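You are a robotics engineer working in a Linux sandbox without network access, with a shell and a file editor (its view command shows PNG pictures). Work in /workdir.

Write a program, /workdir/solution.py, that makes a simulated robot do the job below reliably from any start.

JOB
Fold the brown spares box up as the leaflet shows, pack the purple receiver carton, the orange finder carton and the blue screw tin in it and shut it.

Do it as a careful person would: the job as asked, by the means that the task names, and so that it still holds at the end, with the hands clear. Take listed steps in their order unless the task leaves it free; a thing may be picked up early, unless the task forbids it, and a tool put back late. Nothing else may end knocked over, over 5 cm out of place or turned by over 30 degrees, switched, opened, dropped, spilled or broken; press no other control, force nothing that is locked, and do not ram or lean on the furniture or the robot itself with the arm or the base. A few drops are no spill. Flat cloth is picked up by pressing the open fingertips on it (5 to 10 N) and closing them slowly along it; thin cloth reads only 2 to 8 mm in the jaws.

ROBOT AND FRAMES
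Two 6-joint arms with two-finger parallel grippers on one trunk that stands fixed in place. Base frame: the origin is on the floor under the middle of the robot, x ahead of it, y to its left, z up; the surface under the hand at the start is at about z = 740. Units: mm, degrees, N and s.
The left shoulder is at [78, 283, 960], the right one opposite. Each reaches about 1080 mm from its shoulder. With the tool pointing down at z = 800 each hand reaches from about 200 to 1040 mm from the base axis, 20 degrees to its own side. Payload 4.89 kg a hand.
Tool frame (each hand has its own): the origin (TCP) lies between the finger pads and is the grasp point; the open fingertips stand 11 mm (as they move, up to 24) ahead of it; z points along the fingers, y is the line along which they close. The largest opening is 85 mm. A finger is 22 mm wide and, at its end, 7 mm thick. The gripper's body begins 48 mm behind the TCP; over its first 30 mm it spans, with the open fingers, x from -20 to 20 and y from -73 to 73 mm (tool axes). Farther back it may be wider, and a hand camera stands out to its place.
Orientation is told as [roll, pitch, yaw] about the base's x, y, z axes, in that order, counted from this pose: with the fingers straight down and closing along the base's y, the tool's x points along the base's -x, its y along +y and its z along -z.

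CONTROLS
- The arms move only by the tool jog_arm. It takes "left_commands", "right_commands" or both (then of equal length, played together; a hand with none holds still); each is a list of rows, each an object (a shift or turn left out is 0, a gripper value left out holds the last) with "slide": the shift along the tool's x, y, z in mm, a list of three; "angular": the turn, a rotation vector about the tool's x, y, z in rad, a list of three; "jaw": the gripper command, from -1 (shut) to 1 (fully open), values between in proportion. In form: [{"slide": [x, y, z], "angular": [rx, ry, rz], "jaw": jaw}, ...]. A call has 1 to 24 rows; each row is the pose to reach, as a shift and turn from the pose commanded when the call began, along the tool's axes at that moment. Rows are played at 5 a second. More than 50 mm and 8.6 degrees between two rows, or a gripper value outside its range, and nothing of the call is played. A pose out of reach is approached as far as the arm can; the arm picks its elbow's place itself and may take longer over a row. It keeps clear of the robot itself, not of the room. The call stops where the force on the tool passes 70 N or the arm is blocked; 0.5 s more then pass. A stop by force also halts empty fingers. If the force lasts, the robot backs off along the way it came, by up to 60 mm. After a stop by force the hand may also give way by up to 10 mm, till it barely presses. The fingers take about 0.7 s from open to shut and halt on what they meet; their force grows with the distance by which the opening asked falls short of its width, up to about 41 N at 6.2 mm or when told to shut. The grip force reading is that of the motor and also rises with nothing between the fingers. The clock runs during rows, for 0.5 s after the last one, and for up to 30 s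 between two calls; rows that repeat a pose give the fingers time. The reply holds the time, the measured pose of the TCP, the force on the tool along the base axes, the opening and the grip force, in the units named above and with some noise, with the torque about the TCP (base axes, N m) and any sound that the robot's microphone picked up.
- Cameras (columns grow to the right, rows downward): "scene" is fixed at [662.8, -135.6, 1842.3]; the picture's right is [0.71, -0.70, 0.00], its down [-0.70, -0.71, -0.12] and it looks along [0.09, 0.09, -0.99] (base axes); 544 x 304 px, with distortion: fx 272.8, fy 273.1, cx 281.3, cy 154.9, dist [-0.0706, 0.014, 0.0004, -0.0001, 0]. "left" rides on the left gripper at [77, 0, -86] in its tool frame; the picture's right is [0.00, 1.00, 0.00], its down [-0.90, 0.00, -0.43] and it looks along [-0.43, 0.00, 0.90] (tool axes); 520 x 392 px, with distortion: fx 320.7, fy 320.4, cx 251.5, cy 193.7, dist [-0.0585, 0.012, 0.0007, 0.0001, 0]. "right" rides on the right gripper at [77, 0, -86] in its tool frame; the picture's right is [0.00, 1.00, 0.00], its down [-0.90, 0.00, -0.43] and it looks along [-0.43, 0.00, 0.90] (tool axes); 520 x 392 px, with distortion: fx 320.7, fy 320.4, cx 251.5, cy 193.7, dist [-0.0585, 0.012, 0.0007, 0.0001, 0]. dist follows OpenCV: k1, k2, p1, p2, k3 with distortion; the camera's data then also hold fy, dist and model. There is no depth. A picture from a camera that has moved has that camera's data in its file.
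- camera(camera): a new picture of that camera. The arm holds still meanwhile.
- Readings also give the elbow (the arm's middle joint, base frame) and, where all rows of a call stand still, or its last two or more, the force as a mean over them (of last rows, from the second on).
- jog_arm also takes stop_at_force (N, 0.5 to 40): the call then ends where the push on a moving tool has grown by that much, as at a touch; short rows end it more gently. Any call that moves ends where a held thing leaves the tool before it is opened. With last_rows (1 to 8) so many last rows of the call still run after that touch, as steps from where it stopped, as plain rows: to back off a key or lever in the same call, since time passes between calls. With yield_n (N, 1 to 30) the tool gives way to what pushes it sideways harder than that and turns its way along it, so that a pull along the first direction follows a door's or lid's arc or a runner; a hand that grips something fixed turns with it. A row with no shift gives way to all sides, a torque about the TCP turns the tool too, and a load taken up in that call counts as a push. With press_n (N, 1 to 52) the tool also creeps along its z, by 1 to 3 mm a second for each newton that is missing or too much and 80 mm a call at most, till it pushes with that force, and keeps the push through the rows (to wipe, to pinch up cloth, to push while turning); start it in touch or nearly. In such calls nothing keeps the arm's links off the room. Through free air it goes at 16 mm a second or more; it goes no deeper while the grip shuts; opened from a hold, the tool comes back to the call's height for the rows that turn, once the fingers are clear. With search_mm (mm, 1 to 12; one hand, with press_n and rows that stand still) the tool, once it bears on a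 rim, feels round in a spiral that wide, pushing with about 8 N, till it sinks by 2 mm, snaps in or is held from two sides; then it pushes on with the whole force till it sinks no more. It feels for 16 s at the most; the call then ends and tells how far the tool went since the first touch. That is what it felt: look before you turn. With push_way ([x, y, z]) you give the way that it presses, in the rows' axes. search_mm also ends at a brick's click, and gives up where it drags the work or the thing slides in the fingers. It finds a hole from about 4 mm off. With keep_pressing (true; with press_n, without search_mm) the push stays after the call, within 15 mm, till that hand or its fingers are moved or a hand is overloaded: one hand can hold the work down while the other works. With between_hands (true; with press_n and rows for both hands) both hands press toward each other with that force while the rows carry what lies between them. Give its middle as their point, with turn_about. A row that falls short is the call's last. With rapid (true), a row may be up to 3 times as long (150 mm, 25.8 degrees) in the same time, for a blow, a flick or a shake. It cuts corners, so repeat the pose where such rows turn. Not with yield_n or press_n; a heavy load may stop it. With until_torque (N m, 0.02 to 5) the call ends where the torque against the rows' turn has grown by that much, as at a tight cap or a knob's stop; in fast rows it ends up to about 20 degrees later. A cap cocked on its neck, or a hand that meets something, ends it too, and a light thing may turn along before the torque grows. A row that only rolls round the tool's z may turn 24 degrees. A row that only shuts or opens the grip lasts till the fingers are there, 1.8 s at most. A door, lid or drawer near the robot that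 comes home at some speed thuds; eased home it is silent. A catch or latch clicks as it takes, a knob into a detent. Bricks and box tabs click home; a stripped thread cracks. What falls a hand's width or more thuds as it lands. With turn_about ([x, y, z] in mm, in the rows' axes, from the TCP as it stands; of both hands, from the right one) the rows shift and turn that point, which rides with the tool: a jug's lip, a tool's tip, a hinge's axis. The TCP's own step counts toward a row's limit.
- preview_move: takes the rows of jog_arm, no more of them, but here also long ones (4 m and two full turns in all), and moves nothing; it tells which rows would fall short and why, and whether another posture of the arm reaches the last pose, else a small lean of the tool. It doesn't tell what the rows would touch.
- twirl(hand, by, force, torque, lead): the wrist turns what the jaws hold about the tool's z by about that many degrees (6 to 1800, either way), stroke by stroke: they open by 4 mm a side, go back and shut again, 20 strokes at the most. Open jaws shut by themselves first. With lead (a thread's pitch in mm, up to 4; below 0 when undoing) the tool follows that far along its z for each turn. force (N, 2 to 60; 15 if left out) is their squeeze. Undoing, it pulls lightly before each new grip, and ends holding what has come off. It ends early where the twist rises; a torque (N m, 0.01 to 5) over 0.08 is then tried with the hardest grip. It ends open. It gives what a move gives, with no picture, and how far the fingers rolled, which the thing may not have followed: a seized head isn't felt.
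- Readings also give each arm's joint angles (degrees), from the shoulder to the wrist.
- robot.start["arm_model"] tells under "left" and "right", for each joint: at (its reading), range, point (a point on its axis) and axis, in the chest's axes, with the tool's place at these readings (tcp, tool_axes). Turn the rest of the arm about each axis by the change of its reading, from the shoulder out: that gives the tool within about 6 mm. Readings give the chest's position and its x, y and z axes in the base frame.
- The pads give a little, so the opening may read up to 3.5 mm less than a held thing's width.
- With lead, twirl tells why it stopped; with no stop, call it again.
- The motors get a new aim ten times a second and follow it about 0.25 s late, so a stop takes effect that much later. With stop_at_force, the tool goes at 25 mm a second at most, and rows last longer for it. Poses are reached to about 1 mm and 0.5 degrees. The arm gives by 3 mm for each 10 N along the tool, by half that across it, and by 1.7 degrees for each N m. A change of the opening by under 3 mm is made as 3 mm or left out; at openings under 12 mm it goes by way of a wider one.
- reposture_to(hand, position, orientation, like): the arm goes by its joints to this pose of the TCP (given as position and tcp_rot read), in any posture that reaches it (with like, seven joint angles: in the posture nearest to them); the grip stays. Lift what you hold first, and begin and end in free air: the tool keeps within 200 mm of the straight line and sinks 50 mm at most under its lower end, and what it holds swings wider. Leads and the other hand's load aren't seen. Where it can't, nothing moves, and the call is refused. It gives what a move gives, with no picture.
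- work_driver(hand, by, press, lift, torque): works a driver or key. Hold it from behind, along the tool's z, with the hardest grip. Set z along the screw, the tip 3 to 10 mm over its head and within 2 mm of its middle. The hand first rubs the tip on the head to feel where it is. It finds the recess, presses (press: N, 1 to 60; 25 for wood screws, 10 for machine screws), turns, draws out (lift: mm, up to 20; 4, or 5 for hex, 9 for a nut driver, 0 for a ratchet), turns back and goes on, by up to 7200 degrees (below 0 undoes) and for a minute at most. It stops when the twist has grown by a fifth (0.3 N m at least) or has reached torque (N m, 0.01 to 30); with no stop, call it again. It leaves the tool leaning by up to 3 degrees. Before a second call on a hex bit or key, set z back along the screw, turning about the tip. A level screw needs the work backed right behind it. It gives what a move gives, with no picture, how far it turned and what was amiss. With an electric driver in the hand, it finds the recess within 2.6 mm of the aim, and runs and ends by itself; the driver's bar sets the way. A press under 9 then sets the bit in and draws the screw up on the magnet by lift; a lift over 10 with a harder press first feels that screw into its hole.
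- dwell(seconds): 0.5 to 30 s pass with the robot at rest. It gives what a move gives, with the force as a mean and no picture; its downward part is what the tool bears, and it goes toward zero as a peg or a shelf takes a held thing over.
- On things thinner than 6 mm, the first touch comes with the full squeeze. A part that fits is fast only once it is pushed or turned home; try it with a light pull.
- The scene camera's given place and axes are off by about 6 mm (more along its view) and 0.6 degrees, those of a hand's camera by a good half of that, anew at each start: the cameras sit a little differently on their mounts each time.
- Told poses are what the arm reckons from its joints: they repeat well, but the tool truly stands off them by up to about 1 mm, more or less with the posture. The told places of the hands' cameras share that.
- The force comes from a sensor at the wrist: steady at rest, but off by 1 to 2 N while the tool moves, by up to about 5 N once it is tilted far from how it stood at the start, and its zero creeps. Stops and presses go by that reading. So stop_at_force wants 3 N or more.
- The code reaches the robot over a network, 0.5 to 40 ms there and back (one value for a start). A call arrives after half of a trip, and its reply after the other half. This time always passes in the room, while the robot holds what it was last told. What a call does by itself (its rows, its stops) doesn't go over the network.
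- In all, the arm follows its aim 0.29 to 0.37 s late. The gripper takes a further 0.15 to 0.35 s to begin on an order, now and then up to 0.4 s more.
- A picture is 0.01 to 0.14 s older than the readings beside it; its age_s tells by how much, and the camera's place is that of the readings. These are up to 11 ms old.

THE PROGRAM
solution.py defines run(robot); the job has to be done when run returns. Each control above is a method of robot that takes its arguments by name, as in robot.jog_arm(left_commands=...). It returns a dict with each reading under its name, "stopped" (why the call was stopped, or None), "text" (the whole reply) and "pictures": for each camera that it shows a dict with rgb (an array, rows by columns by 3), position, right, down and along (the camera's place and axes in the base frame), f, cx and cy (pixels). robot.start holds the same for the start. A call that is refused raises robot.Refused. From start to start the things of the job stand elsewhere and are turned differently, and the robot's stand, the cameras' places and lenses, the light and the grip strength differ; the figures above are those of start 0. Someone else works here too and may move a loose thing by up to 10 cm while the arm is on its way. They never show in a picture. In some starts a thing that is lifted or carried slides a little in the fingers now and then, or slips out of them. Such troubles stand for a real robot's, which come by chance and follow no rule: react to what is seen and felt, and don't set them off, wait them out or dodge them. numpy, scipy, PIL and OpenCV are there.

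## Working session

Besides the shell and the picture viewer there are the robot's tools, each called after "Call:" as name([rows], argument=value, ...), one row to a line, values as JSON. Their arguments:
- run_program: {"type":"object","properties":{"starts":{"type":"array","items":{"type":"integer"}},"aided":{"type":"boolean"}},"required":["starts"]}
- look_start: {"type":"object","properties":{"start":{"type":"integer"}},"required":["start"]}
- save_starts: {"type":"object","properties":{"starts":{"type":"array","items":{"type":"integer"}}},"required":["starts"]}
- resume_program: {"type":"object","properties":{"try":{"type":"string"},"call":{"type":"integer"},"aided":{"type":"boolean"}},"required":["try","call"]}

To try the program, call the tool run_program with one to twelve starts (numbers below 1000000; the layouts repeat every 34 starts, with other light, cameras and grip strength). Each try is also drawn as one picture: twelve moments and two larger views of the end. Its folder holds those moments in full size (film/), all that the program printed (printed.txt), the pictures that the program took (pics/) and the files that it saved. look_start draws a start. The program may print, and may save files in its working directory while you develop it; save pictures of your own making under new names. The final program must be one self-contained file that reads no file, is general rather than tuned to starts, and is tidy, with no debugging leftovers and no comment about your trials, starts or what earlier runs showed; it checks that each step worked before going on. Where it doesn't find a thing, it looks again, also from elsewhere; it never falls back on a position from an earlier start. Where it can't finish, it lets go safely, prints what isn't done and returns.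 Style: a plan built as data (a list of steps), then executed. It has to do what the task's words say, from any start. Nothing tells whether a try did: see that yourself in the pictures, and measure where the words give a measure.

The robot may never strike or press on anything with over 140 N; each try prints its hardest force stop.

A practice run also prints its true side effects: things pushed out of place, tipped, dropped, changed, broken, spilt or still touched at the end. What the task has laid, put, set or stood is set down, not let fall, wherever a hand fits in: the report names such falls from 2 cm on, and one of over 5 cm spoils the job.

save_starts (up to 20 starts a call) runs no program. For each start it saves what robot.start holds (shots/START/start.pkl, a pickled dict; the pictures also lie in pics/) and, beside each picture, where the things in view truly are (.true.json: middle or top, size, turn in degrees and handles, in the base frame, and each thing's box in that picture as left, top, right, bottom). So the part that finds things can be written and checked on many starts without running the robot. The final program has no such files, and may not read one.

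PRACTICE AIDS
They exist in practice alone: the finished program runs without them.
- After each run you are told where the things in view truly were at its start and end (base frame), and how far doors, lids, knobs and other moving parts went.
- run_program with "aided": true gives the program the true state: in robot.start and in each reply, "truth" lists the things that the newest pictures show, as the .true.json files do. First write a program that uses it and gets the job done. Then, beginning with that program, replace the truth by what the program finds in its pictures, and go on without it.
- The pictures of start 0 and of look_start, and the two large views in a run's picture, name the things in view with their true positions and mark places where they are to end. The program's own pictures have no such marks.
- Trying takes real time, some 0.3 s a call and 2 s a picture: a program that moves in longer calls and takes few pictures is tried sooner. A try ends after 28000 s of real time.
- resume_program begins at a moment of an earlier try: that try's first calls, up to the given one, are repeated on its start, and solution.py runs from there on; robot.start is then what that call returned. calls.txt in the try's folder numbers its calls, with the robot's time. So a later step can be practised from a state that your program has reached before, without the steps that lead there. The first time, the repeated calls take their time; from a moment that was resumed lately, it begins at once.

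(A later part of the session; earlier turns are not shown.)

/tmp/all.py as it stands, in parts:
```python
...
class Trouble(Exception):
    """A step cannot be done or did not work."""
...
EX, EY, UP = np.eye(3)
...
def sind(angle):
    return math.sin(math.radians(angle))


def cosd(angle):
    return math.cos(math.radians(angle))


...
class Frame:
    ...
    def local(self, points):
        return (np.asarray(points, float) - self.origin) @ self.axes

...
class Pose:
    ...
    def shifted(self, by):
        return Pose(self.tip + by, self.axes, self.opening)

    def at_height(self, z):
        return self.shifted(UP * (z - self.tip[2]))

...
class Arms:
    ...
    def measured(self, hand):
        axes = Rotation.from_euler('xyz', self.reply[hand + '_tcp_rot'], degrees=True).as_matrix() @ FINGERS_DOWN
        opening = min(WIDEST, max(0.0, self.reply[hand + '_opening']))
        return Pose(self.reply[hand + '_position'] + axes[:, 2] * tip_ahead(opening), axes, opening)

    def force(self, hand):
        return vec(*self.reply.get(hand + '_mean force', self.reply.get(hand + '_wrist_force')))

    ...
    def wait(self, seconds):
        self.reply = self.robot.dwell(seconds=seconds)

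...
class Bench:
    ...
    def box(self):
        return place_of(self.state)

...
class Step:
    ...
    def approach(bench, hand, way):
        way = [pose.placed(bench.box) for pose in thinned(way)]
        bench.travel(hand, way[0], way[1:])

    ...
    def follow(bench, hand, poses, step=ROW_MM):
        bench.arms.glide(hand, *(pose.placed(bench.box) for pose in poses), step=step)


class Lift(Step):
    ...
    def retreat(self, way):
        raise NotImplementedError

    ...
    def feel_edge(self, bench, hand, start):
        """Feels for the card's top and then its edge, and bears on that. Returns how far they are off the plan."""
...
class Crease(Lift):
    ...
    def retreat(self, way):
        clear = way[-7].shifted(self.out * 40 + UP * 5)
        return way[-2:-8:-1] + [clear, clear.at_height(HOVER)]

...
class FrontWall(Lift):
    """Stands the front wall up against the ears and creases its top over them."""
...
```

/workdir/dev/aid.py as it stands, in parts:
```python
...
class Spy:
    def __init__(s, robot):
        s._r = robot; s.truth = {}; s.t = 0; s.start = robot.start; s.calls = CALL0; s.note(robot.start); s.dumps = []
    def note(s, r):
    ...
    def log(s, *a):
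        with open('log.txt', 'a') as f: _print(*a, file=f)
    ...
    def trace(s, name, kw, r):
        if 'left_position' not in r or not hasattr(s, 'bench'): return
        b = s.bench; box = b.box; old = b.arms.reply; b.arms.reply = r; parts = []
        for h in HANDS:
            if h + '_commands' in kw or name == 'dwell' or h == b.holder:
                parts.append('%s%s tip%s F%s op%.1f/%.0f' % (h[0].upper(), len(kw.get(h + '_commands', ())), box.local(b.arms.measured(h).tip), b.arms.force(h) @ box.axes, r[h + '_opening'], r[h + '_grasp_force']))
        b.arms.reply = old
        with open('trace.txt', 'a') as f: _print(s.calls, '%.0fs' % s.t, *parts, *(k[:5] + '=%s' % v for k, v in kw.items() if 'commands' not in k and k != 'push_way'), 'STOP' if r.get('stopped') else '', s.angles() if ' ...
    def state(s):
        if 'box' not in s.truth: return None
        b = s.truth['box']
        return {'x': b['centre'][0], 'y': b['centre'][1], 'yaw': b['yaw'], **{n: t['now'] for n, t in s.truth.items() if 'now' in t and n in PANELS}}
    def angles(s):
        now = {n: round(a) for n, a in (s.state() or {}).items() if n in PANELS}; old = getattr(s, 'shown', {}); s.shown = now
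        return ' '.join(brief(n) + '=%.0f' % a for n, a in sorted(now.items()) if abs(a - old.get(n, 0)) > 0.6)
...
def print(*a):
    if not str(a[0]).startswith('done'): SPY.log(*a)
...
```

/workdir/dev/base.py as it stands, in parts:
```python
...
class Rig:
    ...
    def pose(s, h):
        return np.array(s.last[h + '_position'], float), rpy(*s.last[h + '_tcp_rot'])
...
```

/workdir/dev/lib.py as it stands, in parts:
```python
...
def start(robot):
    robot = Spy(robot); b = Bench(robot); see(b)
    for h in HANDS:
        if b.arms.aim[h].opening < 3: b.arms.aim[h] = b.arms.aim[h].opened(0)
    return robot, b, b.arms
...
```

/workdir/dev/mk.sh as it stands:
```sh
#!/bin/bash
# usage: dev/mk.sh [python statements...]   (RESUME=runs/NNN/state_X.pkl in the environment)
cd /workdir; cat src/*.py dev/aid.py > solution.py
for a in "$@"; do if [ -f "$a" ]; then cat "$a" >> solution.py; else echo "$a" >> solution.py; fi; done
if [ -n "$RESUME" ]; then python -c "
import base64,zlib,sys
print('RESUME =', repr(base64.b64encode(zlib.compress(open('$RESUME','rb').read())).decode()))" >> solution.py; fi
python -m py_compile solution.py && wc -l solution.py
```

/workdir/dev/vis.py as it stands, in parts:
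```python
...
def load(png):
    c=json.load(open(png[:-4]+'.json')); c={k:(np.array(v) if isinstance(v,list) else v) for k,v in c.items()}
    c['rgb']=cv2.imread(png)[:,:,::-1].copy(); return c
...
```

```bash
cd /workdir; for d in $(ls -d runs/* | tail -1); do echo $d; cut -c1-200 $d/log.txt; cut -c1-200 $d/trace.txt; done
```

```text
runs/043_start19
[153 336s] stand the front wall up ('left', (0, 1), ((0, 35, 3.0), 42, 60, 1))
^^^^^^^^^^^^^^^^^^^^^^^^
  File "solution.py", line 336, in play
    self.reply = self.robot.jog_arm(**{hand + '_commands': rows}, **options)
                 ~~~~~~~~~~~~~~~~~~^^^^^^^^^^^^^^^^^^^^^^^^^^^^^^^^^^^^^^^^^
  File "solution.py", line 1792, in call
    r = f(**kw); s.calls += 1; s.note(r); s.last = r; s.trace(name, kw, r); return r
                                                      ~~~~~~~^^^^^^^^^^^^^
  File "solution.py", line 1801, in trace
    with open('trace.txt', 'a') as f: _print(s.calls, '%.0fs' % s.t, *parts, *(k[:5] + '=%s' % v for k, v in kw.items() if 'commands' not in k and k != 'push_way'), 'STOP' if r.get('stopped') else '',
                                                                                                                                                                                                        
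  File "solution.py", line 1808, in angles
    return ' '.join(brief(n) + '=%.0f' % a for n, a in sorted(now.items()) if abs(a - old.get(n, 0)) > 0.6)
           ~~~~~~~~^^^^^^^^^^^^^^^^^^^^^^^^^^^^^^^^^^^^^^^^^^^^^^^^^^^^^^^^^^^^^^^^^^^^^^^^^^^^^^^^^^^^^^^^
  File "solution.py", line 1808, in <genexpr>
    return ' '.join(brief(n) + '=%.0f' % a for n, a in sorted(now.items()) if abs(a - old.get(n, 0)) > 0.6)
                                                                                      ^^^^^^^
AttributeError: 'function' object has no attribute 'get'

end: 154 calls 337s cpu 1s lbe=81 lfe=79 ls=86 rbe=83 rfe=81 rs=90
```

```bash
cd /workdir; sed -i "s/old = getattr(s, 'shown', {}); s.shown = now/old = s.shown; s.shown = now/; s/s._r = robot; s.truth = {};/s._r = robot; s.shown = {}; s.bench = None; s.truth = {};/; s/or not hasattr(s, 'bench'): return/or s.bench is None: return/" dev/aid.py
RESUME=runs/042_start19/state_153.pkl dev/mk.sh "OVERRIDE=True; ATTEMPTS=1; STOP_AFTER='front wall'"
cat > dev/dry.py <<'EOF'
# runs solution.py against a crude stand-in robot, only to catch Python errors
import runpy,pickle,sys,os,copy,numpy as np,json,glob
from scipy.spatial.transform import Rotation as R
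n=int(sys.argv[1]) if len(sys.argv)>1 else 19
os.makedirs('/tmp/dry',exist_ok=True); os.chdir('/tmp/dry'); os.system('rm -f *')
D=np.diag([-1.,1,-1])
class Robot:
    class Refused(Exception): pass
    def __init__(s):
        s.start=pickle.load(open(f'/workdir/shots/{n}/start.pkl','rb')); s.r=dict(s.start); s.k=0
        s.r['truth']=s.start['truth']=json.load(open(glob.glob(f'/workdir/shots/{n}/pics/*scene.true.json')[0]))['things']
    def jog_arm(s,**kw):
        r=s.r=dict(s.r); s.k+=1
        if s.k>60: raise s.Refused('enough')
        for h in ('left','right'):
            if h+'_commands' in kw:
                row=kw[h+'_commands'][-1]; A=R.from_euler('xyz',r[h+'_tcp_rot'],degrees=True).as_matrix()@D
                r[h+'_position']=list(r[h+'_position']+A@row['slide']); r[h+'_tcp_rot']=list(R.from_matrix(A@R.from_rotvec(row['angular']).as_matrix()@D).as_euler('xyz',degrees=True))
                if 'jaw' in row: r[h+'_opening']=(row['jaw']+1)*42.5
        r['stopped']='touch' if 'stop_at_force' in kw else None; return r
    def dwell(s,seconds): return s.r
    def camera(s,camera): return {'pictures':s.start['pictures'],'truth':s.r['truth']}
runpy.run_path('/workdir/solution.py')['run'](Robot())
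os.system('tail -n 4 log.txt | cut -c1-200; tail -n 1 trace.txt')
EOF
python dev/dry.py
```

```text
1880 solution.py
  see#0 l NO d=(32.0 4.1 2.5) rs 91/0 rfe 83/-0 rbe 86/0 0.3s BAD
  -> False front=0 top=0 inner=0
Stopped: cannot stand the front wall up. Not done: stand the front wall up; roll the inner wall in; press the tabs home; fold the right wing up; fold the left wing up; fold the flap up; lift the lid o
end: 165 calls 0s cpu 1s 
165 0s R3 tip[145.4 180.1  90. ] F[0. 0. 0.] op0.0/0  
```

Call:
resume_program(try="042_start19", call=153, aided=true)

```text
start 19: the program ran to its end; ended at 394 s after 27 calls; force stops 0; side effects: none; picture: runs/044_start19/film.png
truly, at the start (base frame, mm): brown spares box middle [778.0, 56.0, 741.0], turned 178.0 degrees; purple receiver carton middle [867.0, 408.0, 749.0], turned 27.0 degrees; brown spares box inside top [778.0, 54.0, 743.0], turned 178.0 degrees; orange finder carton middle [685.0, 304.0, 749.0], turned 140.0 degrees; blue screw tin middle [878.0, -311.0, 749.0], turned 46.0 degrees; brown spares box right lid wing middle [672.0, -140.0, 741.0], turned to 0.0 degrees (shut 90.0, open 0.0); brown spares box right back ear middle [665.0, -41.0, 741.0], turned to 0.0 degrees (shut 90.0, open 0.0); brown spares box lid middle [772.0, -140.0, 741.0], turned to 0.0 degrees (shut 90.0, open 0.0); brown spares box right side middle [668.0, 59.0, 741.0], turned to 0.0 degrees (shut 90.0, open 0.0); brown spares box back wall middle [775.0, -45.0, 741.0], turned to -0.0 degrees (shut 90.0, open 0.0); brown spares box lid flap middle [769.0, -231.0, 741.0], turned to 0.0 degrees (shut 90.0, open 0.0); brown spares box right front ear middle [671.0, 162.0, 741.0], turned to -0.0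 degrees (shut 90.0, open 0.0); brown spares box inner wall middle [783.0, 211.0, 741.0], turned to 0.0 degrees (shut 90.0, open 0.0); brown spares box left lid wing middle [872.0, -147.0, 741.0], turned to 0.0 degrees (shut 90.0, open 0.0)
truly, at the end (base frame, mm): brown spares box middle [744.0, 53.0, 742.0], turned -179.0 degrees; purple receiver carton middle [867.0, 408.0, 749.0], turned 27.0 degrees; brown spares box inside top [744.0, 52.0, 743.0], turned -179.0 degrees; orange finder carton middle [685.0, 304.0, 749.0], turned 140.0 degrees; blue screw tin middle [878.0, -311.0, 749.0], turned 46.0 degrees; brown spares box left back ear middle [807.0, -23.0, 767.0], turned to 81.1 degrees (shut 90.0, open 0.0); brown spares box right back ear middle [685.0, -24.0, 766.0], turned to 82.9 degrees (shut 90.0, open 0.0); brown spares box back wall middle [746.0, -47.0, 742.0], turned to -0.0 degrees (shut 90.0, open 0.0); brown spares box left side middle [832.0, 55.0, 766.0], turned to 86.0 degrees (shut 90.0, open 0.0); brown spares box right side middle [658.0, 52.0, 766.0], turned to 89.9 degrees (shut 90.0, open 0.0); brown spares box left front ear middle [803.0, 133.0, 767.0], turned to 78.8 degrees (shut 90.0, open 0.0); brown spares box right front ear middle [685.0, 131.0, 766.0], turned to 80.6 degrees (shut 90.0, open 0.0); brown spares box front wall middle [743.0, 154.0, 742.0], turned to 0.4 degrees (shut 90.0, open 0.0); brown spares box lid middle [747.0, -143.0, 741.0], turned to 0.0 degrees (shut 90.0, open 0.0); brown spares box wall top middle [742.0, 182.0, 742.0], turned to -0.3 degrees (shut 90.0, open 0.0); brown spares box left lid wing middle [847.0, -144.0, 742.0], turned to 0.0 degrees (shut 90.0, open 0.0)
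truly, parts that move: brown spares box right lid wing turns from 90 (shut) to 0 (open) degrees: 0 at the start, 0 to 0 on the way, 0 at the end; brown spares box right back ear turns from 90 (shut) to 0 (open) degrees: 0 at the start, 0 to 82.9 on the way, 82.9 at the end; brown spares box lid turns from 90 (shut) to 0 (open) degrees: 0 at the start, -0.1 to 0 on the way, 0 at the end; brown spares box right side turns from 90 (shut) to 0 (open) degrees: 0 at the start, 0 to 89.9 on the way, 89.9 at the end; brown spares box back wall turns from 90 (shut) to 0 (open) degrees: -0 at the start, -0 to 0.1 on the way, -0 at the end; brown spares box lid flap turns from 90 (shut) to 0 (open) degrees: 0 at the start, 0 to 0 on the way, 0 at the end; brown spares box right front ear turns from 90 (shut) to 0 (open) degrees: -0 at the start, -0 to 80.6 on the way, 80.6 at the end; brown spares box inner wall turns from 90 (shut) to 0 (open) degrees: 0 at the start, -0.4 to 0 on the way, -0.4 at the end
```

```bash
cd /workdir; for d in $(ls -d runs/* | tail -1); do echo $d; cut -c1-200 $d/log.txt; cut -c1-200 $d/trace.txt; done
```

```text
runs/044_start19
[153 336s] stand the front wall up ('left', (0, 1), ((0, 35, 3.0), 42, 120, 1))
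  see#0 l ok d=(-0.3 0.4 -0.3) 0.1s 
  see#1 l ok d=(0.0 0.6 -0.1) front -2/0 top 16/-0 inner -12/-0 0.7s BAD
  -> False front=0 top=-0 inner=-0
Stopped: cannot stand the front wall up. Not done: stand the front wall up; roll the inner wall in; press the tabs home; fold the right wing up; fold the left wing up; fold the flap up; lift the lid o
end: 180 calls 394s cpu 2s lbe=81 lfe=79 ls=86 rbe=83 rfe=81 rs=90
154 337s L2 tip[ 31.3 -33.7  13.1] F[-0.5 -0.9 -0.5] op0.0/19  lbe=81 lfe=79 ls=86 rbe=83 rfe=81 rs=90
155 338s L2 tip[ 31.4 -33.8  90.3] F[-0.4 -1.1 -0.8] op0.0/19  
156 340s L8 tip[ 223.1 -248.9  200.8] F[-0.4  0.3 -0.6] op0.0/19  
157 345s R17 tip[ 4.  27.1 88.7] F[0.8 1.  0.9] op0.0/17  
158 346s R2 tip[ 4.1 28.  15.5] F[1.2 0.6 0.8] op0.0/17  
159 347s R3 tip[ 3.8 28.  10.4] F[0.3 1.1 1.8] op0.0/14 stop_=4.0 STOP 
160 349s R8 tip[ 3.6 27.9  9.5] F[11.9  5.3 38.8] op0.0/14 press=50  
161 350s R3 tip[ 3.5 27.9  9.5] F[ 7.8  2.1 47.7] op0.0/14 press=50 keep_=True  
162 354s L9 tip[-23.4  -7.8 195.5] F[ 0.4 -0.8 -0.6] op0.0/19 R0 tip[ 3.4 27.9  9.5] F[ 7.4  1.9 49.6] op0.0/14  
163 355s L1 tip[-23.4  -7.8 195.6] F[ 0.7 -0.5 -0.4] op0.0/19 R0 tip[ 3.3 27.9  9.5] F[ 7.7  2.  49.9] op0.0/14  
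165 358s L8 tip[  -0.4 -194.2   80.4] F[-0.2 -0.9 -0.5] op0.0/20 R0 tip[ 3.8 29.4  9.5] F[ 7.4  1.7 49.7] op0.0/14  
166 359s L2 tip[  -0.7 -180.5   15.7] F[ 0.7 -0.3  0.5] op0.0/19 R0 tip[ 3.8 29.4  9.5] F[ 7.5  1.5 50.3] op0.0/14  
167 361s L4 tip[  -0.8 -181.2    3.3] F[ 0.7 -0.   1.1] op0.0/14 R0 tip[ 3.7 29.4  9.5] F[ 7.1  1.6 49.8] op0.0/14 stop_=3 STOP 
168 362s L4 tip[   0.2 -194.6    0.8] F[ 0.5  0.4 -0.1] op0.0/19 R0 tip[ 3.5 29.5  9.5] F[ 6.5  1.7 49.6] op0.0/14  
169 364s L9 tip[   0.4 -188.8    0.7] F[ 0.6 -0.9 -0.2] op0.0/16 R0 tip[ 3.5 29.4  9.5] F[ 6.8  1.9 49.7] op0.0/14 stop_=4 STOP 
170 365s L2 tip[   0.2 -188.8    0.8] F[-0.2 -5.6 -0.1] op0.0/14 R0 tip[ 3.4 29.5  9.5] F[ 6.3  1.6 49.3] op0.0/14  
171 366s L2 tip[   0.2 -188.7    0.8] F[ 0.5 -7.9  0.2] op0.0/15 R0 tip[ 3.4 29.6  9.5] F[ 6.6  1.9 49.3] op0.0/15  
172 371s L24 tip[   0.1 -119.    80.1] F[ 0.1 -1.2 -0.5] op0.0/19 R0 tip[ 3.1 29.8  9.8] F[ 5.8  1.7 49.1] op0.0/14  
173 374s L13 tip[ -0.7 -63.5  48.1] F[ 0.3 -0.9  0.2] op0.0/19 R0 tip[ 3.1 29.8  9.8] F[ 6.2  1.8 49.8] op0.0/14  
174 385s L0 tip[ -0.7 -63.5  48.1] F[ 0.3 -0.6  0.5] op0.0/19 R0 tip[ 3.  29.8  9.8] F[ 5.9  1.9 49.2] op0.0/14 secon=10  
175 387s L7 tip[  -0.5 -123.6  118. ] F[-0.5  0.4 -0.1] op0.0/19 R0 tip[ 3.  29.8  9.8] F[ 5.7  2.3 49.5] op0.0/14  
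176 390s L7 tip[-23.9  -7.5 194.6] F[ 0.3 -0.6 -1. ] op0.0/19 R0 tip[ 3.  29.8  9.8] F[ 5.1  0.7 48.8] op0.0/14  
177 391s L1 tip[-23.9  -7.5 194.7] F[ 0.2 -0.8 -0.8] op0.0/19 R0 tip[ 3.  29.8  9.8] F[ 5.1  0.7 49.2] op0.0/14  
179 393s R2 tip[ 8.5 31.5 16.4] F[0.9 0.9 0.5] op0.0/18  
180 394s R2 tip[ 7.8 31.3 90.4] F[0.7 1.4 0.7] op0.0/17  
```

```bash
cd /workdir; for f in $(grep -l "front_stroke(" runs/*/solution.py | xargs grep -l "front_stroke(3"); do d=$(dirname $f); echo $d; grep -E "^(table|bite|lift|bend|wait)" $d/printed.txt | cut -c1-190 | head -6; done | head -40; grep -l "front=" runs/0[0-2]*/printed.txt | head -20
```

```text
runs/020_start19
runs/021_start19
table [7,190s] tip [  -0.4 -194.9    0.6] F [-0.2  0.5  0.6] box [0. 0.] 0 lbe=84 lfe=82 ls=73 rbe=82 rfe=84 rs=72 
bite [8,191s] tip [  -0.3 -188.6    0.4] F [  1.  -10.3   2.8] box [0. 0.] 0 lbe=84 lfe=82 ls=73 rbe=82 rfe=84 rs=72 
lift [10,198s] tip [  0.9 -89.5  89. ] F [ 0.4 -2.   0.5] box [-1.  0.] 0 front=84 inner=6 lbe=83 lfe=88 ls=73 rbe=82 rfe=88 rs=72 top=8 
bend [11,200s] tip [  0.5 -55.3  76.2] F [ 0.9 -2.2  5.3] box [-1.  0.] 0 front=97 inner=13 lbe=83 lfe=118 ls=72 rbe=82 rfe=118 rs=72 top=25 
bend [12,201s] tip [  0.5 -30.2  59.8] F [ 0.5 -5.8  6.7] box [-1.  0.] 0 front=104 inner=11 lbe=83 lfe=148 ls=70 rbe=82 rfe=148 rs=70 top=53 
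bend [13,202s] tip [  0.2 -29.3  58.9] F [ 8.4 -3.2 41.9] box [-1.  0.] 0 front=105 inner=10 lbe=83 lfe=149 ls=71 rbe=82 rfe=150 rs=70 top=54 
runs/024_start19
bite [8,197s] tip [  -0.1 -188.6    0.5] F [  1.5 -11.    3.3] box [-1.  0.] 0 lbe=85 lfe=79 ls=85 rbe=85 rfe=83 rs=85 
lift [10,204s] tip [  0.2 -88.7  88.8] F [-0.4 -2.3  0.9] box [-1.  0.] 0 front=84 inner=6 lbe=85 lfe=89 ls=84 rbe=85 rfe=89 rs=84 top=8 
bend [11,205s] tip [  0.2 -70.5  85.9] F [ 0.8 -5.2 -0.1] box [-2.   0.1] 0 front=91 inner=12 lbe=85 lfe=94 ls=83 rbe=85 rfe=95 rs=84 top=14 
bend [12,206s] tip [  0.2 -56.2  76.1] F [ 0.1 -3.   3.1] box [-2.   0.1] 0 front=91 inner=13 lbe=85 lfe=101 ls=83 rbe=85 rfe=103 rs=84 top=35 
bend [13,207s] tip [  0.3 -36.   64.2] F [ 0.5 -5.5  5.3] box [-2.   0.1] 0 front=92 inner=13 lbe=85 lfe=101 ls=84 rbe=85 rfe=104 rs=84 top=62 
bend [14,208s] tip [ -0.8 -26.5  55.1] F [ 0.5 -4.7 12. ] box [-2.   0.1] 0 front=91 inner=43 lbe=85 lfe=101 ls=84 rbe=85 rfe=104 rs=84 top=53 
runs/027_start19
bite [8,198s] tip [   0.2 -188.5    0.3] F [ 1.5 -9.4  3.2] box [-1.  0.] 0 lbe=85 lfe=79 ls=85 rbe=85 rfe=83 rs=85 
lift [10,205s] tip [  0.9 -88.9  74.7] F [-1.1 -2.8  1.8] box [-1.  0.] 0 front=79 inner=6 lbe=85 lfe=88 ls=83 rbe=85 rfe=88 rs=84 top=27 
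bend [11,206s] tip [  0.4 -76.5  71. ] F [-0.1 -3.1  2.3] box [-1.  0.] 0 front=91 inner=6 lbe=85 lfe=92 ls=83 rbe=85 rfe=92 rs=84 top=26 
bend [12,207s] tip [  0.5 -67.4  63.1] F [ 0.1 -4.4  4.5] box [-1.  0.] 0 front=91 inner=10 lbe=85 lfe=99 ls=83 rbe=85 rfe=101 rs=84 top=50 
bend [13,208s] tip [  0.5 -64.   54.7] F [ 1.  -3.8 11.2] box [-1.  0.] 0 front=91 inner=27 lbe=85 lfe=99 ls=84 rbe=85 rfe=101 rs=84 top=60 
bend [14,209s] tip [  0.4 -64.   54.3] F [ 4.2 -5.3 15.3] box [-1.  0.] 0 front=91 inner=27 lbe=85 lfe=99 ls=84 rbe=85 rfe=100 rs=84 top=61 
runs/019_start19/printed.txt
runs/021_start19/printed.txt
runs/024_start19/printed.txt
runs/025_start19/printed.txt
runs/027_start19/printed.txt
runs/028_start19/printed.txt
runs/029_start19/printed.txt
```

```bash
cd /workdir; cat > dev/x1.py <<'EOF'
def perform(self, bench, eyes, hand, variant):
    s = bench.arms.robot
    for bite in (3.2, 4.0, 4.8, 6, 8):
        self.bite = bite
        way = self.way(bench.state, variant)
        self.approach(bench, hand, way)
        offset = self.feel_edge(bench, hand, way[1])
        way2 = [pose.shifted(offset) for pose in way[2:]]
        print('bite', bite, offset, bench.arms.force(hand) @ bench.box.axes)
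        for p in way2[:3]:
            self.follow(bench, hand, [p]); s.camera(camera='scene')
            print('  ', bench.box.local(bench.arms.measured(hand).tip), bench.arms.force(hand) @ bench.box.axes, [s.state()[k] for k in ('x', 'y', 'front', 'top', 'inner')])
        self.follow(bench, hand, [way2[2].shifted(-EY * 12), way[0]])
    raise Trouble('x')
FrontWall.perform = perform
EOF
RESUME=runs/042_start19/state_153.pkl dev/mk.sh "OVERRIDE=True; ATTEMPTS=1; STOP_AFTER='front wall'" dev/x1.py; python dev/dry.py
```

```text
1895 solution.py
  see#0 l NO d=(32.0 4.1 2.5) rs 91/0 rfe 83/-0 rbe 86/0 0.3s BAD
  -> False front=0 top=0 inner=0
Stopped: cannot stand the front wall up. Not done: stand the front wall up; roll the inner wall in; press the tabs home; fold the right wing up; fold the left wing up; fold the flap up; lift the lid o
end: 165 calls 0s cpu 1s 
165 0s R3 tip[145.4 180.1  90. ] F[0. 0. 0.] op0.0/0  
```

Call:
resume_program(try="042_start19", call=153, aided=true)

```text
start 19: the program ran to its end; ended at 431 s after 87 calls; force stops 0; side effects: none; picture: runs/045_start19/film.png
truly, at the start (base frame, mm): brown spares box middle [778.0, 56.0, 741.0], turned 178.0 degrees; purple receiver carton middle [867.0, 408.0, 749.0], turned 27.0 degrees; brown spares box inside top [778.0, 54.0, 743.0], turned 178.0 degrees; orange finder carton middle [685.0, 304.0, 749.0], turned 140.0 degrees; blue screw tin middle [878.0, -311.0, 749.0], turned 46.0 degrees; brown spares box right lid wing middle [672.0, -140.0, 741.0], turned to 0.0 degrees (shut 90.0, open 0.0); brown spares box right back ear middle [665.0, -41.0, 741.0], turned to 0.0 degrees (shut 90.0, open 0.0); brown spares box lid middle [772.0, -140.0,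 741.0], turned to 0.0 degrees (shut 90.0, open 0.0); brown spares box right side middle [668.0, 59.0, 741.0], turned to 0.0 degrees (shut 90.0, open 0.0); brown spares box back wall middle [775.0, -45.0, 741.0], turned to -0.0 degrees (shut 90.0, open 0.0); brown spares box lid flap middle [769.0, -231.0, 741.0], turned to 0.0 degrees (shut 90.0, open 0.0); brown spares box right front ear middle [671.0, 162.0, 741.0], turned to -0.0 degrees (shut 90.0, open 0.0); brown spares box inner wall middle [783.0, 211.0, 741.0], turned to 0.0 degrees (shut 90.0, open 0.0); brown spares box left lid wing middle [872.0, -147.0, 741.0], turned to 0.0 degrees (shut 90.0, open 0.0)
truly, at the end (base frame, mm): brown spares box middle [744.0, 53.0, 742.0], turned -179.0 degrees; purple receiver carton middle [867.0, 408.0, 749.0], turned 27.0 degrees; brown spares box inside top [744.0, 51.0, 743.0], turned -179.0 degrees; orange finder carton middle [685.0, 304.0, 749.0], turned 140.0 degrees; blue screw tin middle [878.0, -311.0, 749.0], turned 46.0 degrees; brown spares box right side middle [658.0, 52.0, 766.0], turned to 89.9 degrees (shut 90.0, open 0.0); brown spares box right front ear middle [686.0, 130.0, 766.0], turned to 80.6 degrees (shut 90.0, open 0.0); brown spares box right back ear middle [686.0, -24.0, 766.0], turned to 82.9 degrees (shut 90.0, open 0.0); brown spares box left front ear middle [803.0, 132.0, 767.0], turned to 78.8 degrees (shut 90.0, open 0.0); brown spares box left side middle [833.0, 54.0, 766.0], turned to 86.0 degrees (shut 90.0, open 0.0); brown spares box right lid wing middle [647.0, -148.0, 742.0], turned to 0.0 degrees (shut 90.0, open 0.0); brown spares box left back ear middle [807.0, -24.0, 767.0], turned to 81.1 degrees (shut 90.0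, open 0.0); brown spares box front wall middle [743.0, 154.0, 742.0], turned to 0.2 degrees (shut 90.0, open 0.0); brown spares box wall top middle [743.0, 181.0, 742.0], turned to 0.6 degrees (shut 90.0, open 0.0); brown spares box back wall middle [746.0, -48.0, 742.0], turned to -0.0 degrees (shut 90.0, open 0.0); brown spares box inner wall middle [743.0, 208.0, 742.0], turned to 0.7 degrees (shut 90.0, open 0.0)
truly, parts that move: brown spares box right lid wing turns from 90 (shut) to 0 (open) degrees: 0 at the start, 0 to 0 on the way, 0 at the end; brown spares box right back ear turns from 90 (shut) to 0 (open) degrees: 0 at the start, 0 to 82.9 on the way, 82.9 at the end; brown spares box lid turns from 90 (shut) to 0 (open) degrees: 0 at the start, 0 to 0 on the way, 0 at the end; brown spares box right side turns from 90 (shut) to 0 (open) degrees: 0 at the start, 0 to 89.9 on the way, 89.9 at the end; brown spares box back wall turns from 90 (shut) to 0 (open) degrees: -0 at the start, -0 to -0 on the way, -0 at the end; brown spares box lid flap turns from 90 (shut) to 0 (open) degrees: 0 at the start, 0 to 0 on the way, 0 at the end; brown spares box right front ear turns from 90 (shut) to 0 (open) degrees: -0 at the start, -0 to 80.6 on the way, 80.6 at the end; brown spares box inner wall turns from 90 (shut) to 0 (open) degrees: 0 at the start, 0 to 7.3 on the way, 0.7 at the end
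```

```bash
cd /workdir; for d in $(ls -d runs/* | tail -1); do echo $d; cut -c1-200 $d/log.txt; done
```

```text
runs/045_start19
[153 336s] stand the front wall up ('left', (0, 1), ((0, 35, 3.0), 42, 120, 1))
  see#0 l ok d=(-0.3 0.4 0.7) 0.1s 
bite 3.2 [ 0.  -0.7  0.3] [-0.1 -8.3  0.6]
   [   0.1 -188.3    4.7] [ 1.3 -8.5  0.2] [746.0, 55.0, 2.0, 0.5, 0.2]
   [  -0.1 -188.1   10.1] [-0.7 -7.3 -0.9] [746.0, 55.0, 3.6, 2.0, 1.6]
   [   0.  -187.4   15.4] [-1.1 -6.4 -0.2] [746.0, 55.0, 5.1, 3.6, 3.0]
bite 4.0 [ 0.  -1.4  0.2] [-0.7 -8.6  0. ]
   [   0.4 -188.2    4.5] [ 1.9 -6.7 -0.2] [746.0, 55.0, 1.8, 0.4, 0.1]
   [   0.5 -187.9    9.9] [ 1.3 -6.8 -1.1] [746.0, 54.0, 3.5, 1.8, 1.4]
   [   0.3 -187.5   14.5] [ 2.4 -7.9 -0.6] [746.0, 54.0, 4.8, 3.2, 2.7]
bite 4.8 [ 0.  -1.4  0.4] [  1.2 -11.    1. ]
   [   0.3 -188.     4.4] [ 2.2 -9.5 -0.5] [747.0, 54.0, 1.3, 0.6, 0.4]
   [   0.1 -187.3    9.7] [ 0.6 -9.5 -0.3] [747.0, 54.0, 2.7, 2.3, 2.0]
   [   0.3 -186.6   14.7] [ 3.  -9.3 -0.4] [747.0, 54.0, 4.1, 4.0, 3.5]
bite 6 [ 0.  -0.3  0.4] [  1.6 -13.3   0.3]
   [  -0.9 -187.5    5.4] [ -0.8 -12.9   0.2] [747.0, 54.0, 1.3, 1.2, 1.1]
   [  -0.8 -186.7   11.1] [ -1.4 -12.4   0.2] [747.0, 54.0, 2.7, 3.2, 2.9]
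   [  -0.5 -185.6   16.2] [ -1.3 -11.3   0.5] [747.0, 54.0, 3.7, 5.4, 4.9]
bite 8 [0.  0.4 0.5] [  0.7 -18.4   1.3]
   [   0.1 -186.7    5.1] [ -0.2 -17.9   0. ] [747.0, 53.0, 1.5, 1.2, 1.0]
   [   0.1 -185.9   10.6] [  0.7 -16.8   0.2] [747.0, 53.0, 1.8, 4.1, 3.9]
   [   0.  -184.6   16.4] [  1.3 -16.    1.4] [747.0, 53.0, 1.8, 7.6, 7.3]
stand the front wall up: x
  see#1 l ok d=(0.0 0.5 -0.0) front -0/0 top 9/1 inner -9/1 0.4s 
  -> False front=0 top=1 inner=1
Stopped: cannot stand the front wall up. Not done: stand the front wall up; roll the inner wall in; press the tabs home; fold the right wing up; fold the left wing up; fold the flap up; lift the lid o
end: 240 calls 431s cpu 2s inner=1 lbe=81 lfe=79 ls=86 rbe=83 rfe=81 rs=90
```

```bash
cd /workdir; cat > dev/x1.py <<'EOF'
def perform(self, bench, eyes, hand, variant):
    s = bench.arms.robot
    for bite, step in ((3.2, 45), (3.2, 45), (2.4, 45), (3.2, 2), (2.4, 2), (1.8, 2), (4.0, 45), (4.8, 45)):
        self.bite = bite
        way = self.way(bench.state, variant)
        self.approach(bench, hand, way)
        offset = self.feel_edge(bench, hand, way[1])
        way2 = [pose.shifted(offset) for pose in way[2:]]
        f = bench.arms.force(hand) @ bench.box.axes; t = bench.box.local(bench.arms.measured(hand).tip)
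        self.follow(bench, hand, way2[:4], step=step); s.camera(camera='scene')
        print(bite, step, offset, t, f, '->', bench.box.local(bench.arms.measured(hand).tip), bench.arms.force(hand) @ bench.box.axes, [s.state()[k] for k in ('x', 'y', 'front', 'top', 'inner')])
        self.follow(bench, hand, [way2[3].shifted(-EY * 12), way[0].at_height(30)])
    raise Trouble('x')
FrontWall.perform = perform
HOVER = 80
EOF
RESUME=runs/042_start19/state_153.pkl dev/mk.sh "OVERRIDE=True; ATTEMPTS=1; STOP_AFTER='front wall'" dev/x1.py
```

```text
1895 solution.py
```

Call:
resume_program(try="042_start19", call=153, aided=true)

```text
start 19: the program ran to its end; ended at 467 s after 98 calls; force stops 0; side effects: none; picture: runs/046_start19/film.png
truly, at the start (base frame, mm): brown spares box middle [778.0, 56.0, 741.0], turned 178.0 degrees; purple receiver carton middle [867.0, 408.0, 749.0], turned 27.0 degrees; brown spares box inside top [778.0, 54.0, 743.0], turned 178.0 degrees; orange finder carton middle [685.0, 304.0, 749.0], turned 140.0 degrees; blue screw tin middle [878.0, -311.0, 749.0], turned 46.0 degrees; brown spares box right lid wing middle [672.0, -140.0, 741.0], turned to 0.0 degrees (shut 90.0, open 0.0); brown spares box right back ear middle [665.0, -41.0, 741.0], turned to 0.0 degrees (shut 90.0, open 0.0); brown spares box lid middle [772.0, -140.0, 741.0], turned to 0.0 degrees (shut 90.0, open 0.0); brown spares box right side middle [668.0, 59.0, 741.0], turned to 0.0 degrees (shut 90.0, open 0.0); brown spares box back wall middle [775.0, -45.0, 741.0], turned to -0.0 degrees (shut 90.0, open 0.0); brown spares box lid flap middle [769.0, -231.0, 741.0], turned to 0.0 degrees (shut 90.0, open 0.0); brown spares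 box right front ear middle [671.0, 162.0, 741.0], turned to -0.0 degrees (shut 90.0, open 0.0); brown spares box inner wall middle [783.0, 211.0, 741.0], turned to 0.0 degrees (shut 90.0, open 0.0); brown spares box left lid wing middle [872.0, -147.0, 741.0], turned to 0.0 degrees (shut 90.0, open 0.0)
truly, at the end (base frame, mm): brown spares box middle [744.0, 53.0, 742.0], turned -179.0 degrees; purple receiver carton middle [867.0, 408.0, 749.0], turned 27.0 degrees; brown spares box inside top [744.0, 52.0, 743.0], turned -179.0 degrees; orange finder carton middle [685.0, 304.0, 749.0], turned 140.0 degrees; blue screw tin middle [878.0, -311.0, 749.0], turned 46.0 degrees; brown spares box right side middle [658.0, 52.0, 766.0], turned to 89.9 degrees (shut 90.0, open 0.0); brown spares box right front ear middle [686.0, 131.0, 766.0], turned to 80.6 degrees (shut 90.0, open 0.0); brown spares box right back ear middle [685.0, -24.0, 766.0], turned to 82.9 degrees (shut 90.0, open 0.0); brown spares box left front ear middle [803.0, 133.0, 767.0], turned to 78.8 degrees (shut 90.0, open 0.0); brown spares box left side middle [832.0, 54.0, 766.0], turned to 86.0 degrees (shut 90.0, open 0.0); brown spares box right lid wing middle [646.0, -147.0, 742.0], turned to 0.0 degrees (shut 90.0, open 0.0); brown spares box front wall middle [743.0, 154.0, 742.0], turned to 0.0 degrees (shut 90.0, open 0.0); brown spares box left back ear middle [807.0, -23.0, 767.0], turned to 81.1 degrees (shut 90.0, open 0.0); brown spares box wall top middle [743.0, 181.0, 742.0], turned to 0.4 degrees (shut 90.0, open 0.0); brown spares box back wall middle [745.0, -47.0, 742.0], turned to -0.0 degrees (shut 90.0, open 0.0); brown spares box inner wall middle [742.0, 208.0, 742.0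], turned to 0.6 degrees (shut 90.0, open 0.0)
truly, parts that move: brown spares box right lid wing turns from 90 (shut) to 0 (open) degrees: 0 at the start, 0 to 0 on the way, 0 at the end; brown spares box right back ear turns from 90 (shut) to 0 (open) degrees: 0 at the start, 0 to 82.9 on the way, 82.9 at the end; brown spares box lid turns from 90 (shut) to 0 (open) degrees: 0 at the start, 0 to 0 on the way, -0 at the end; brown spares box right side turns from 90 (shut) to 0 (open) degrees: 0 at the start, 0 to 89.9 on the way, 89.9 at the end; brown spares box back wall turns from 90 (shut) to 0 (open) degrees: -0 at the start, -0 to -0 on the way, -0 at the end; brown spares box lid flap turns from 90 (shut) to 0 (open) degrees: 0 at the start, 0 to 0 on the way, 0 at the end; brown spares box right front ear turns from 90 (shut) to 0 (open) degrees: -0 at the start, -0 to 80.6 on the way, 80.6 at the end; brown spares box inner wall turns from 90 (shut) to 0 (open) degrees: 0 at the start, 0 to 5.4 on the way, 0.6 at the end
```

```bash
cd /workdir; for d in $(ls -d runs/* | tail -1); do echo $d; cut -c1-200 $d/log.txt; done
```

```text
runs/046_start19
[153 336s] stand the front wall up ('left', (0, 1), ((0, 35, 3.0), 42, 120, 1))
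  see#0 l ok d=(-0.5 0.3 0.7) 0.2s 
3.2 45 [ 0.  -1.1  0.3] [   0.3 -188.4    0.5] [ 0.1 -8.6  0.2] -> [   0.3 -186.2   20.7] [ 2.8 -7.4 -0.8] [746.0, 55.0, 6.6, 5.2, 4.5]
3.2 45 [ 0.  -1.1  0.3] [   0.3 -188.6    0.8] [-0.1 -8.6  0.7] -> [  -0.1 -186.1   20.5] [ 2.8 -7.7  0.1] [746.0, 55.0, 6.6, 5.1, 4.5]
2.4 45 [ 0.  -0.6  0.3] [   0.1 -188.1    0.9] [-0.8 -6.7  0.5] -> [  -0.2 -186.1   20.7] [-0.8 -6.  -1. ] [747.0, 54.0, 7.1, 4.8, 4.1]
3.2 2 [ 0.  -0.6  0.4] [   0.2 -188.     0.6] [-0.2 -8.6  0.2] -> [  -0.2 -185.8   20.4] [ 3.4 -6.7 -1.1] [747.0, 54.0, 6.9, 4.9, 4.3]
2.4 2 [ 0.  -0.4  0.5] [   0.2 -188.     0.7] [-0.2 -5.2  0.1] -> [  -0.1 -185.9   21. ] [-0.9 -4.2 -1.2] [747.0, 54.0, 7.6, 4.5, 3.8]
1.8 2 [ 0.  -0.2  0.4] [   0.4 -188.     0.8] [ 0.5 -3.6  0.8] -> [   0.4 -185.7   20.5] [ 2.1 -5.3 -1.9] [747.0, 54.0, 7.2, 4.5, 3.9]
4.0 45 [0.  0.3 0.6] [   0.3 -187.8    0.6] [ 1.1 -9.9  0.1] -> [   0.5 -185.4   21.3] [ 0.7 -8.8 -0.2] [747.0, 54.0, 6.2, 6.0, 5.4]
4.8 45 [ 0.  -1.   0.4] [  -0.4 -187.8    1.1] [  0.5 -11.6  -0.2] -> [  -0.2 -185.3   21.2] [-0.3 -8.4 -1. ] [747.0, 54.0, 6.6, 5.7, 5.0]
stand the front wall up: x
  see#1 l ok d=(0.1 0.2 -0.1) front -1/0 top 11/0 inner -11/1 0.4s 
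  -> False front=0 top=0 inner=1
Stopped: cannot stand the front wall up. Not done: stand the front wall up; roll the inner wall in; press the tabs home; fold the right wing up; fold the left wing up; fold the flap up; lift the lid o
end: 251 calls 467s cpu 2s lbe=81 lfe=79 ls=86 rbe=83 rfe=81 rs=90
```

```bash
cd /workdir; cat > dev/x1.py <<'EOF'
def perform(self, bench, eyes, hand, variant):
    s = bench.arms.robot
    for bite, step in ((3.2, 45),):
        self.bite = bite
        way = self.way(bench.state, variant)
        self.approach(bench, hand, way)
        offset = self.feel_edge(bench, hand, way[1])
        way2 = [pose.shifted(offset) for pose in way[2:]]
        f = bench.arms.force(hand) @ bench.box.axes; t = bench.box.local(bench.arms.measured(hand).tip)
        print(bite, step, offset, t, f)
        for k in range(0, 26, 2):
            self.follow(bench, hand, way2[k:k+2], step=step); s.camera(camera='scene')
            print('->', way2[k+1].tip, bench.box.local(bench.arms.measured(hand).tip), bench.arms.force(hand) @ bench.box.axes, [s.state()[k] for k in ('x', 'y', 'front', 'top', 'inner')])
    raise Trouble('x')
FrontWall.perform = perform
EOF
RESUME=runs/042_start19/state_153.pkl dev/mk.sh "OVERRIDE=True; ATTEMPTS=1; STOP_AFTER='front wall'" dev/x1.py
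```

```text
1895 solution.py
```

Call:
resume_program(try="042_start19", call=153, aided=true)

```text
start 19: the program ran to its end; ended at 394 s after 53 calls; force stops 0; side effects: none; picture: runs/047_start19/film.png
truly, at the start (base frame, mm): brown spares box middle [778.0, 56.0, 741.0], turned 178.0 degrees; purple receiver carton middle [867.0, 408.0, 749.0], turned 27.0 degrees; brown spares box inside top [778.0, 54.0, 743.0], turned 178.0 degrees; orange finder carton middle [685.0, 304.0, 749.0], turned 140.0 degrees; blue screw tin middle [878.0, -311.0, 749.0], turned 46.0 degrees; brown spares box right lid wing middle [672.0, -140.0, 741.0], turned to 0.0 degrees (shut 90.0, open 0.0); brown spares box right back ear middle [665.0, -41.0, 741.0], turned to 0.0 degrees (shut 90.0, open 0.0); brown spares box lid middle [772.0, -140.0, 741.0], turned to 0.0 degrees (shut 90.0, open 0.0); brown spares box right side middle [668.0, 59.0, 741.0], turned to 0.0 degrees (shut 90.0, open 0.0); brown spares box back wall middle [775.0, -45.0, 741.0], turned to -0.0 degrees (shut 90.0, open 0.0); brown spares box lid flap middle [769.0, -231.0, 741.0], turned to 0.0 degrees (shut 90.0, open 0.0); brown spares box right front ear middle [671.0, 162.0, 741.0], turned to -0.0 degrees (shut 90.0, open 0.0); brown spares box inner wall middle [783.0, 211.0, 741.0], turned to 0.0 degrees (shut 90.0, open 0.0); brown spares box left lid wing middle [872.0, -147.0, 741.0], turned to 0.0 degrees (shut 90.0, open 0.0)
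truly, at the end (base frame, mm): brown spares box middle [744.0, 53.0, 742.0], turned -179.0 degrees; purple receiver carton middle [867.0, 408.0, 749.0], turned 27.0 degrees; brown spares box inside top [744.0, 51.0, 743.0], turned -179.0 degrees; orange finder carton middle [685.0, 304.0, 749.0], turned 140.0 degrees; blue screw tin middle [878.0, -311.0, 749.0], turned 46.0 degrees; brown spares box right side middle [657.0, 52.0, 766.0], turned to 89.9 degrees (shut 90.0, open 0.0); brown spares box right front ear middle [685.0, 131.0, 766.0], turned to 80.6 degrees (shut 90.0, open 0.0); brown spares box right back ear middle [685.0, -24.0, 766.0], turned to 82.9 degrees (shut 90.0, open 0.0); brown spares box left front ear middle [803.0, 133.0, 767.0], turned to 78.8 degrees (shut 90.0, open 0.0); brown spares box left side middle [832.0, 54.0, 766.0], turned to 86.0 degrees (shut 90.0, open 0.0); brown spares box right lid wing middle [646.0, -147.0, 742.0], turned to 0.0 degrees (shut 90.0, open 0.0); brown spares box left back ear middle [806.0, -23.0, 767.0], turned to 81.1 degrees (shut 90.0, open 0.0); brown spares box front wall middle [743.0, 154.0, 742.0], turned to 0.1 degrees (shut 90.0, open 0.0); brown spares box wall top middle [742.0, 181.0, 742.0], turned to -0.1 degrees (shut 90.0, open 0.0); brown spares box back wall middle [745.0, -48.0, 742.0], turned to -0.0 degrees (shut 90.0, open 0.0); brown spares box inner wall middle [742.0, 208.0, 742.0], turned to 0.1 degrees (shut 90.0, open 0.0)
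truly, parts that move: brown spares box right lid wing turns from 90 (shut) to 0 (open) degrees: 0 at the start, 0 to 0 on the way, 0 at the end; brown spares box right back ear turns from 90 (shut) to 0 (open) degrees: 0 at the start, 0 to 82.9 on the way, 82.9 at the end; brown spares box lid turns from 90 (shut) to 0 (open) degrees: 0 at the start, 0 to 0 on the way, 0 at the end; brown spares box right side turns from 90 (shut) to 0 (open) degrees: 0 at the start, 0 to 89.9 on the way, 89.9 at the end; brown spares box back wall turns from 90 (shut) to 0 (open) degrees: -0 at the start, -0 to -0 on the way, -0 at the end; brown spares box lid flap turns from 90 (shut) to 0 (open) degrees: 0 at the start, 0 to 0 on the way, 0 at the end; brown spares box right front ear turns from 90 (shut) to 0 (open) degrees: -0 at the start, -0 to 80.6 on the way, 80.6 at the end; brown spares box inner wall turns from 90 (shut) to 0 (open) degrees: 0 at the start, 0 to 6.8 on the way, 0.1 at the end
```

```bash
cd /workdir; for d in $(ls -d runs/* | tail -1); do echo $d; cut -c1-200 $d/log.txt; done
```

```text
runs/047_start19
[153 336s] stand the front wall up ('left', (0, 1), ((0, 35, 3.0), 42, 120, 1))
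  see#0 l ok d=(-0.5 0.3 0.7) 0.2s 
3.2 45 [ 0.  -0.7  0.3] [   0.2 -188.3    0.8] [-0.  -8.6  0.6]
-> [   0.  -185.1   10.3] [   0.1 -188.     9.9] [ 2.1 -7.3 -1. ] [746.0, 55.0, 3.5, 1.9, 1.5]
-> [   0.  -183.7   20.7] [   0.3 -186.2   20.4] [ 2.  -6.6 -0.2] [746.0, 55.0, 6.6, 5.0, 4.4]
-> [   0.  -181.2   30.9] [   0.3 -183.6   31. ] [ 1.3 -5.4 -0.9] [746.0, 55.0, 10.4, 7.7, 6.8]
-> [   0.  -177.7   40.8] [  -0.3 -178.    41.5] [ 0.6 -0.5 -0.9] [746.0, 55.0, 0.1, -0.1, 0.1]
-> [   0.  -173.2   50.2] [  -0.2 -173.3   50.1] [-1.  -0.4 -1.2] [746.0, 55.0, 0.1, -0.1, 0.1]
-> [   0.  -167.8   59.1] [  -0.4 -167.4   59.6] [ 0.5 -1.  -0.6] [746.0, 55.0, 0.1, -0.1, 0.1]
-> [   0.  -161.5   67.4] [  -0.5 -161.5   67.3] [ 0.2 -0.2 -0.3] [746.0, 55.0, 0.1, -0.1, 0.1]
-> [   0.  -154.4   73.2] [  -0.1 -154.4   73.1] [ 0.5 -1.2 -1. ] [746.0, 55.0, 0.1, -0.1, 0.1]
-> [   0.  -146.6   76.3] [  -0.1 -146.3   76.1] [-0.4 -0.9 -1. ] [746.0, 55.0, 0.1, -0.1, 0.1]
-> [   0.  -138.1   78.6] [   0.2 -137.7   78.7] [ 0.2 -0.8 -0.5] [746.0, 55.0, 0.1, -0.1, 0.1]
-> [   0.  -129.1   79.9] [  -0.6 -129.    79.4] [ 0.2 -0.8 -0.4] [746.0, 55.0, 0.1, -0.1, 0.1]
-> [   0.  -119.7   80.2] [  -0.1 -119.3   79.9] [-0.1 -1.4 -0.2] [746.0, 55.0, 0.1, -0.1, 0.1]
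-> [   0.  -109.9   79.5] [  -0.2 -109.7   79. ] [ 0.5 -1.6 -0.7] [746.0, 55.0, 0.1, -0.1, 0.1]
stand the front wall up: x
  see#1 l ok d=(0.6 0.3 -0.1) front -2/0 top 11/-0 inner -10/0 0.4s 
  -> False front=0 top=-0 inner=0
Stopped: cannot stand the front wall up. Not done: stand the front wall up; roll the inner wall in; press the tabs home; fold the right wing up; fold the left wing up; fold the flap up; lift the lid o
end: 206 calls 394s cpu 2s lbe=81 lfe=79 ls=86 rbe=83 rfe=81 rs=90
```

```bash
cd /workdir; cat > dev/x1.py <<'EOF'
def perform(self, bench, eyes, hand, variant):
    s = bench.arms.robot
    self.bite = 4.2
    way = self.way(bench.state, variant)
    self.approach(bench, hand, way)
    offset = self.feel_edge(bench, hand, way[1])
    arc = self.arc(variant)
    f = bench.arms.force(hand) @ bench.box.axes; t = bench.box.local(bench.arms.measured(hand).tip)
    print(offset, t, f)
    for k in range(0, 30, 2):
        a = arc[k + 1][0]; along = self.out * cosd(a) + UP * sind(a)
        self.follow(bench, hand, [p.shifted(offset) for _, p in arc[k:k+2]]); s.camera(camera='scene')
        f = bench.arms.force(hand) @ bench.box.axes
        print('->', a, offset, bench.box.local(bench.arms.measured(hand).tip), f, '%.1f' % (f @ along), [s.state()[k] for k in ('x', 'y', 'front', 'top', 'inner')])
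        if a < 40: offset = offset - along * np.clip((9 - f @ along) / 4, -1, 1)
    self.follow(bench, hand, [p.shifted(offset * (1, 0, 0)) for _, p in arc[30:]]); s.camera(camera='scene')
    print([s.state()[k] for k in ('x', 'y', 'front', 'top', 'inner')])
    bench.arms.wait(self.dwell)
    self.follow(bench, hand, self.retreat(way), step=20)
FrontWall.perform = perform
EOF
RESUME=runs/042_start19/state_153.pkl dev/mk.sh "OVERRIDE=True; ATTEMPTS=2" dev/x1.py
```

```text
1900 solution.py
```

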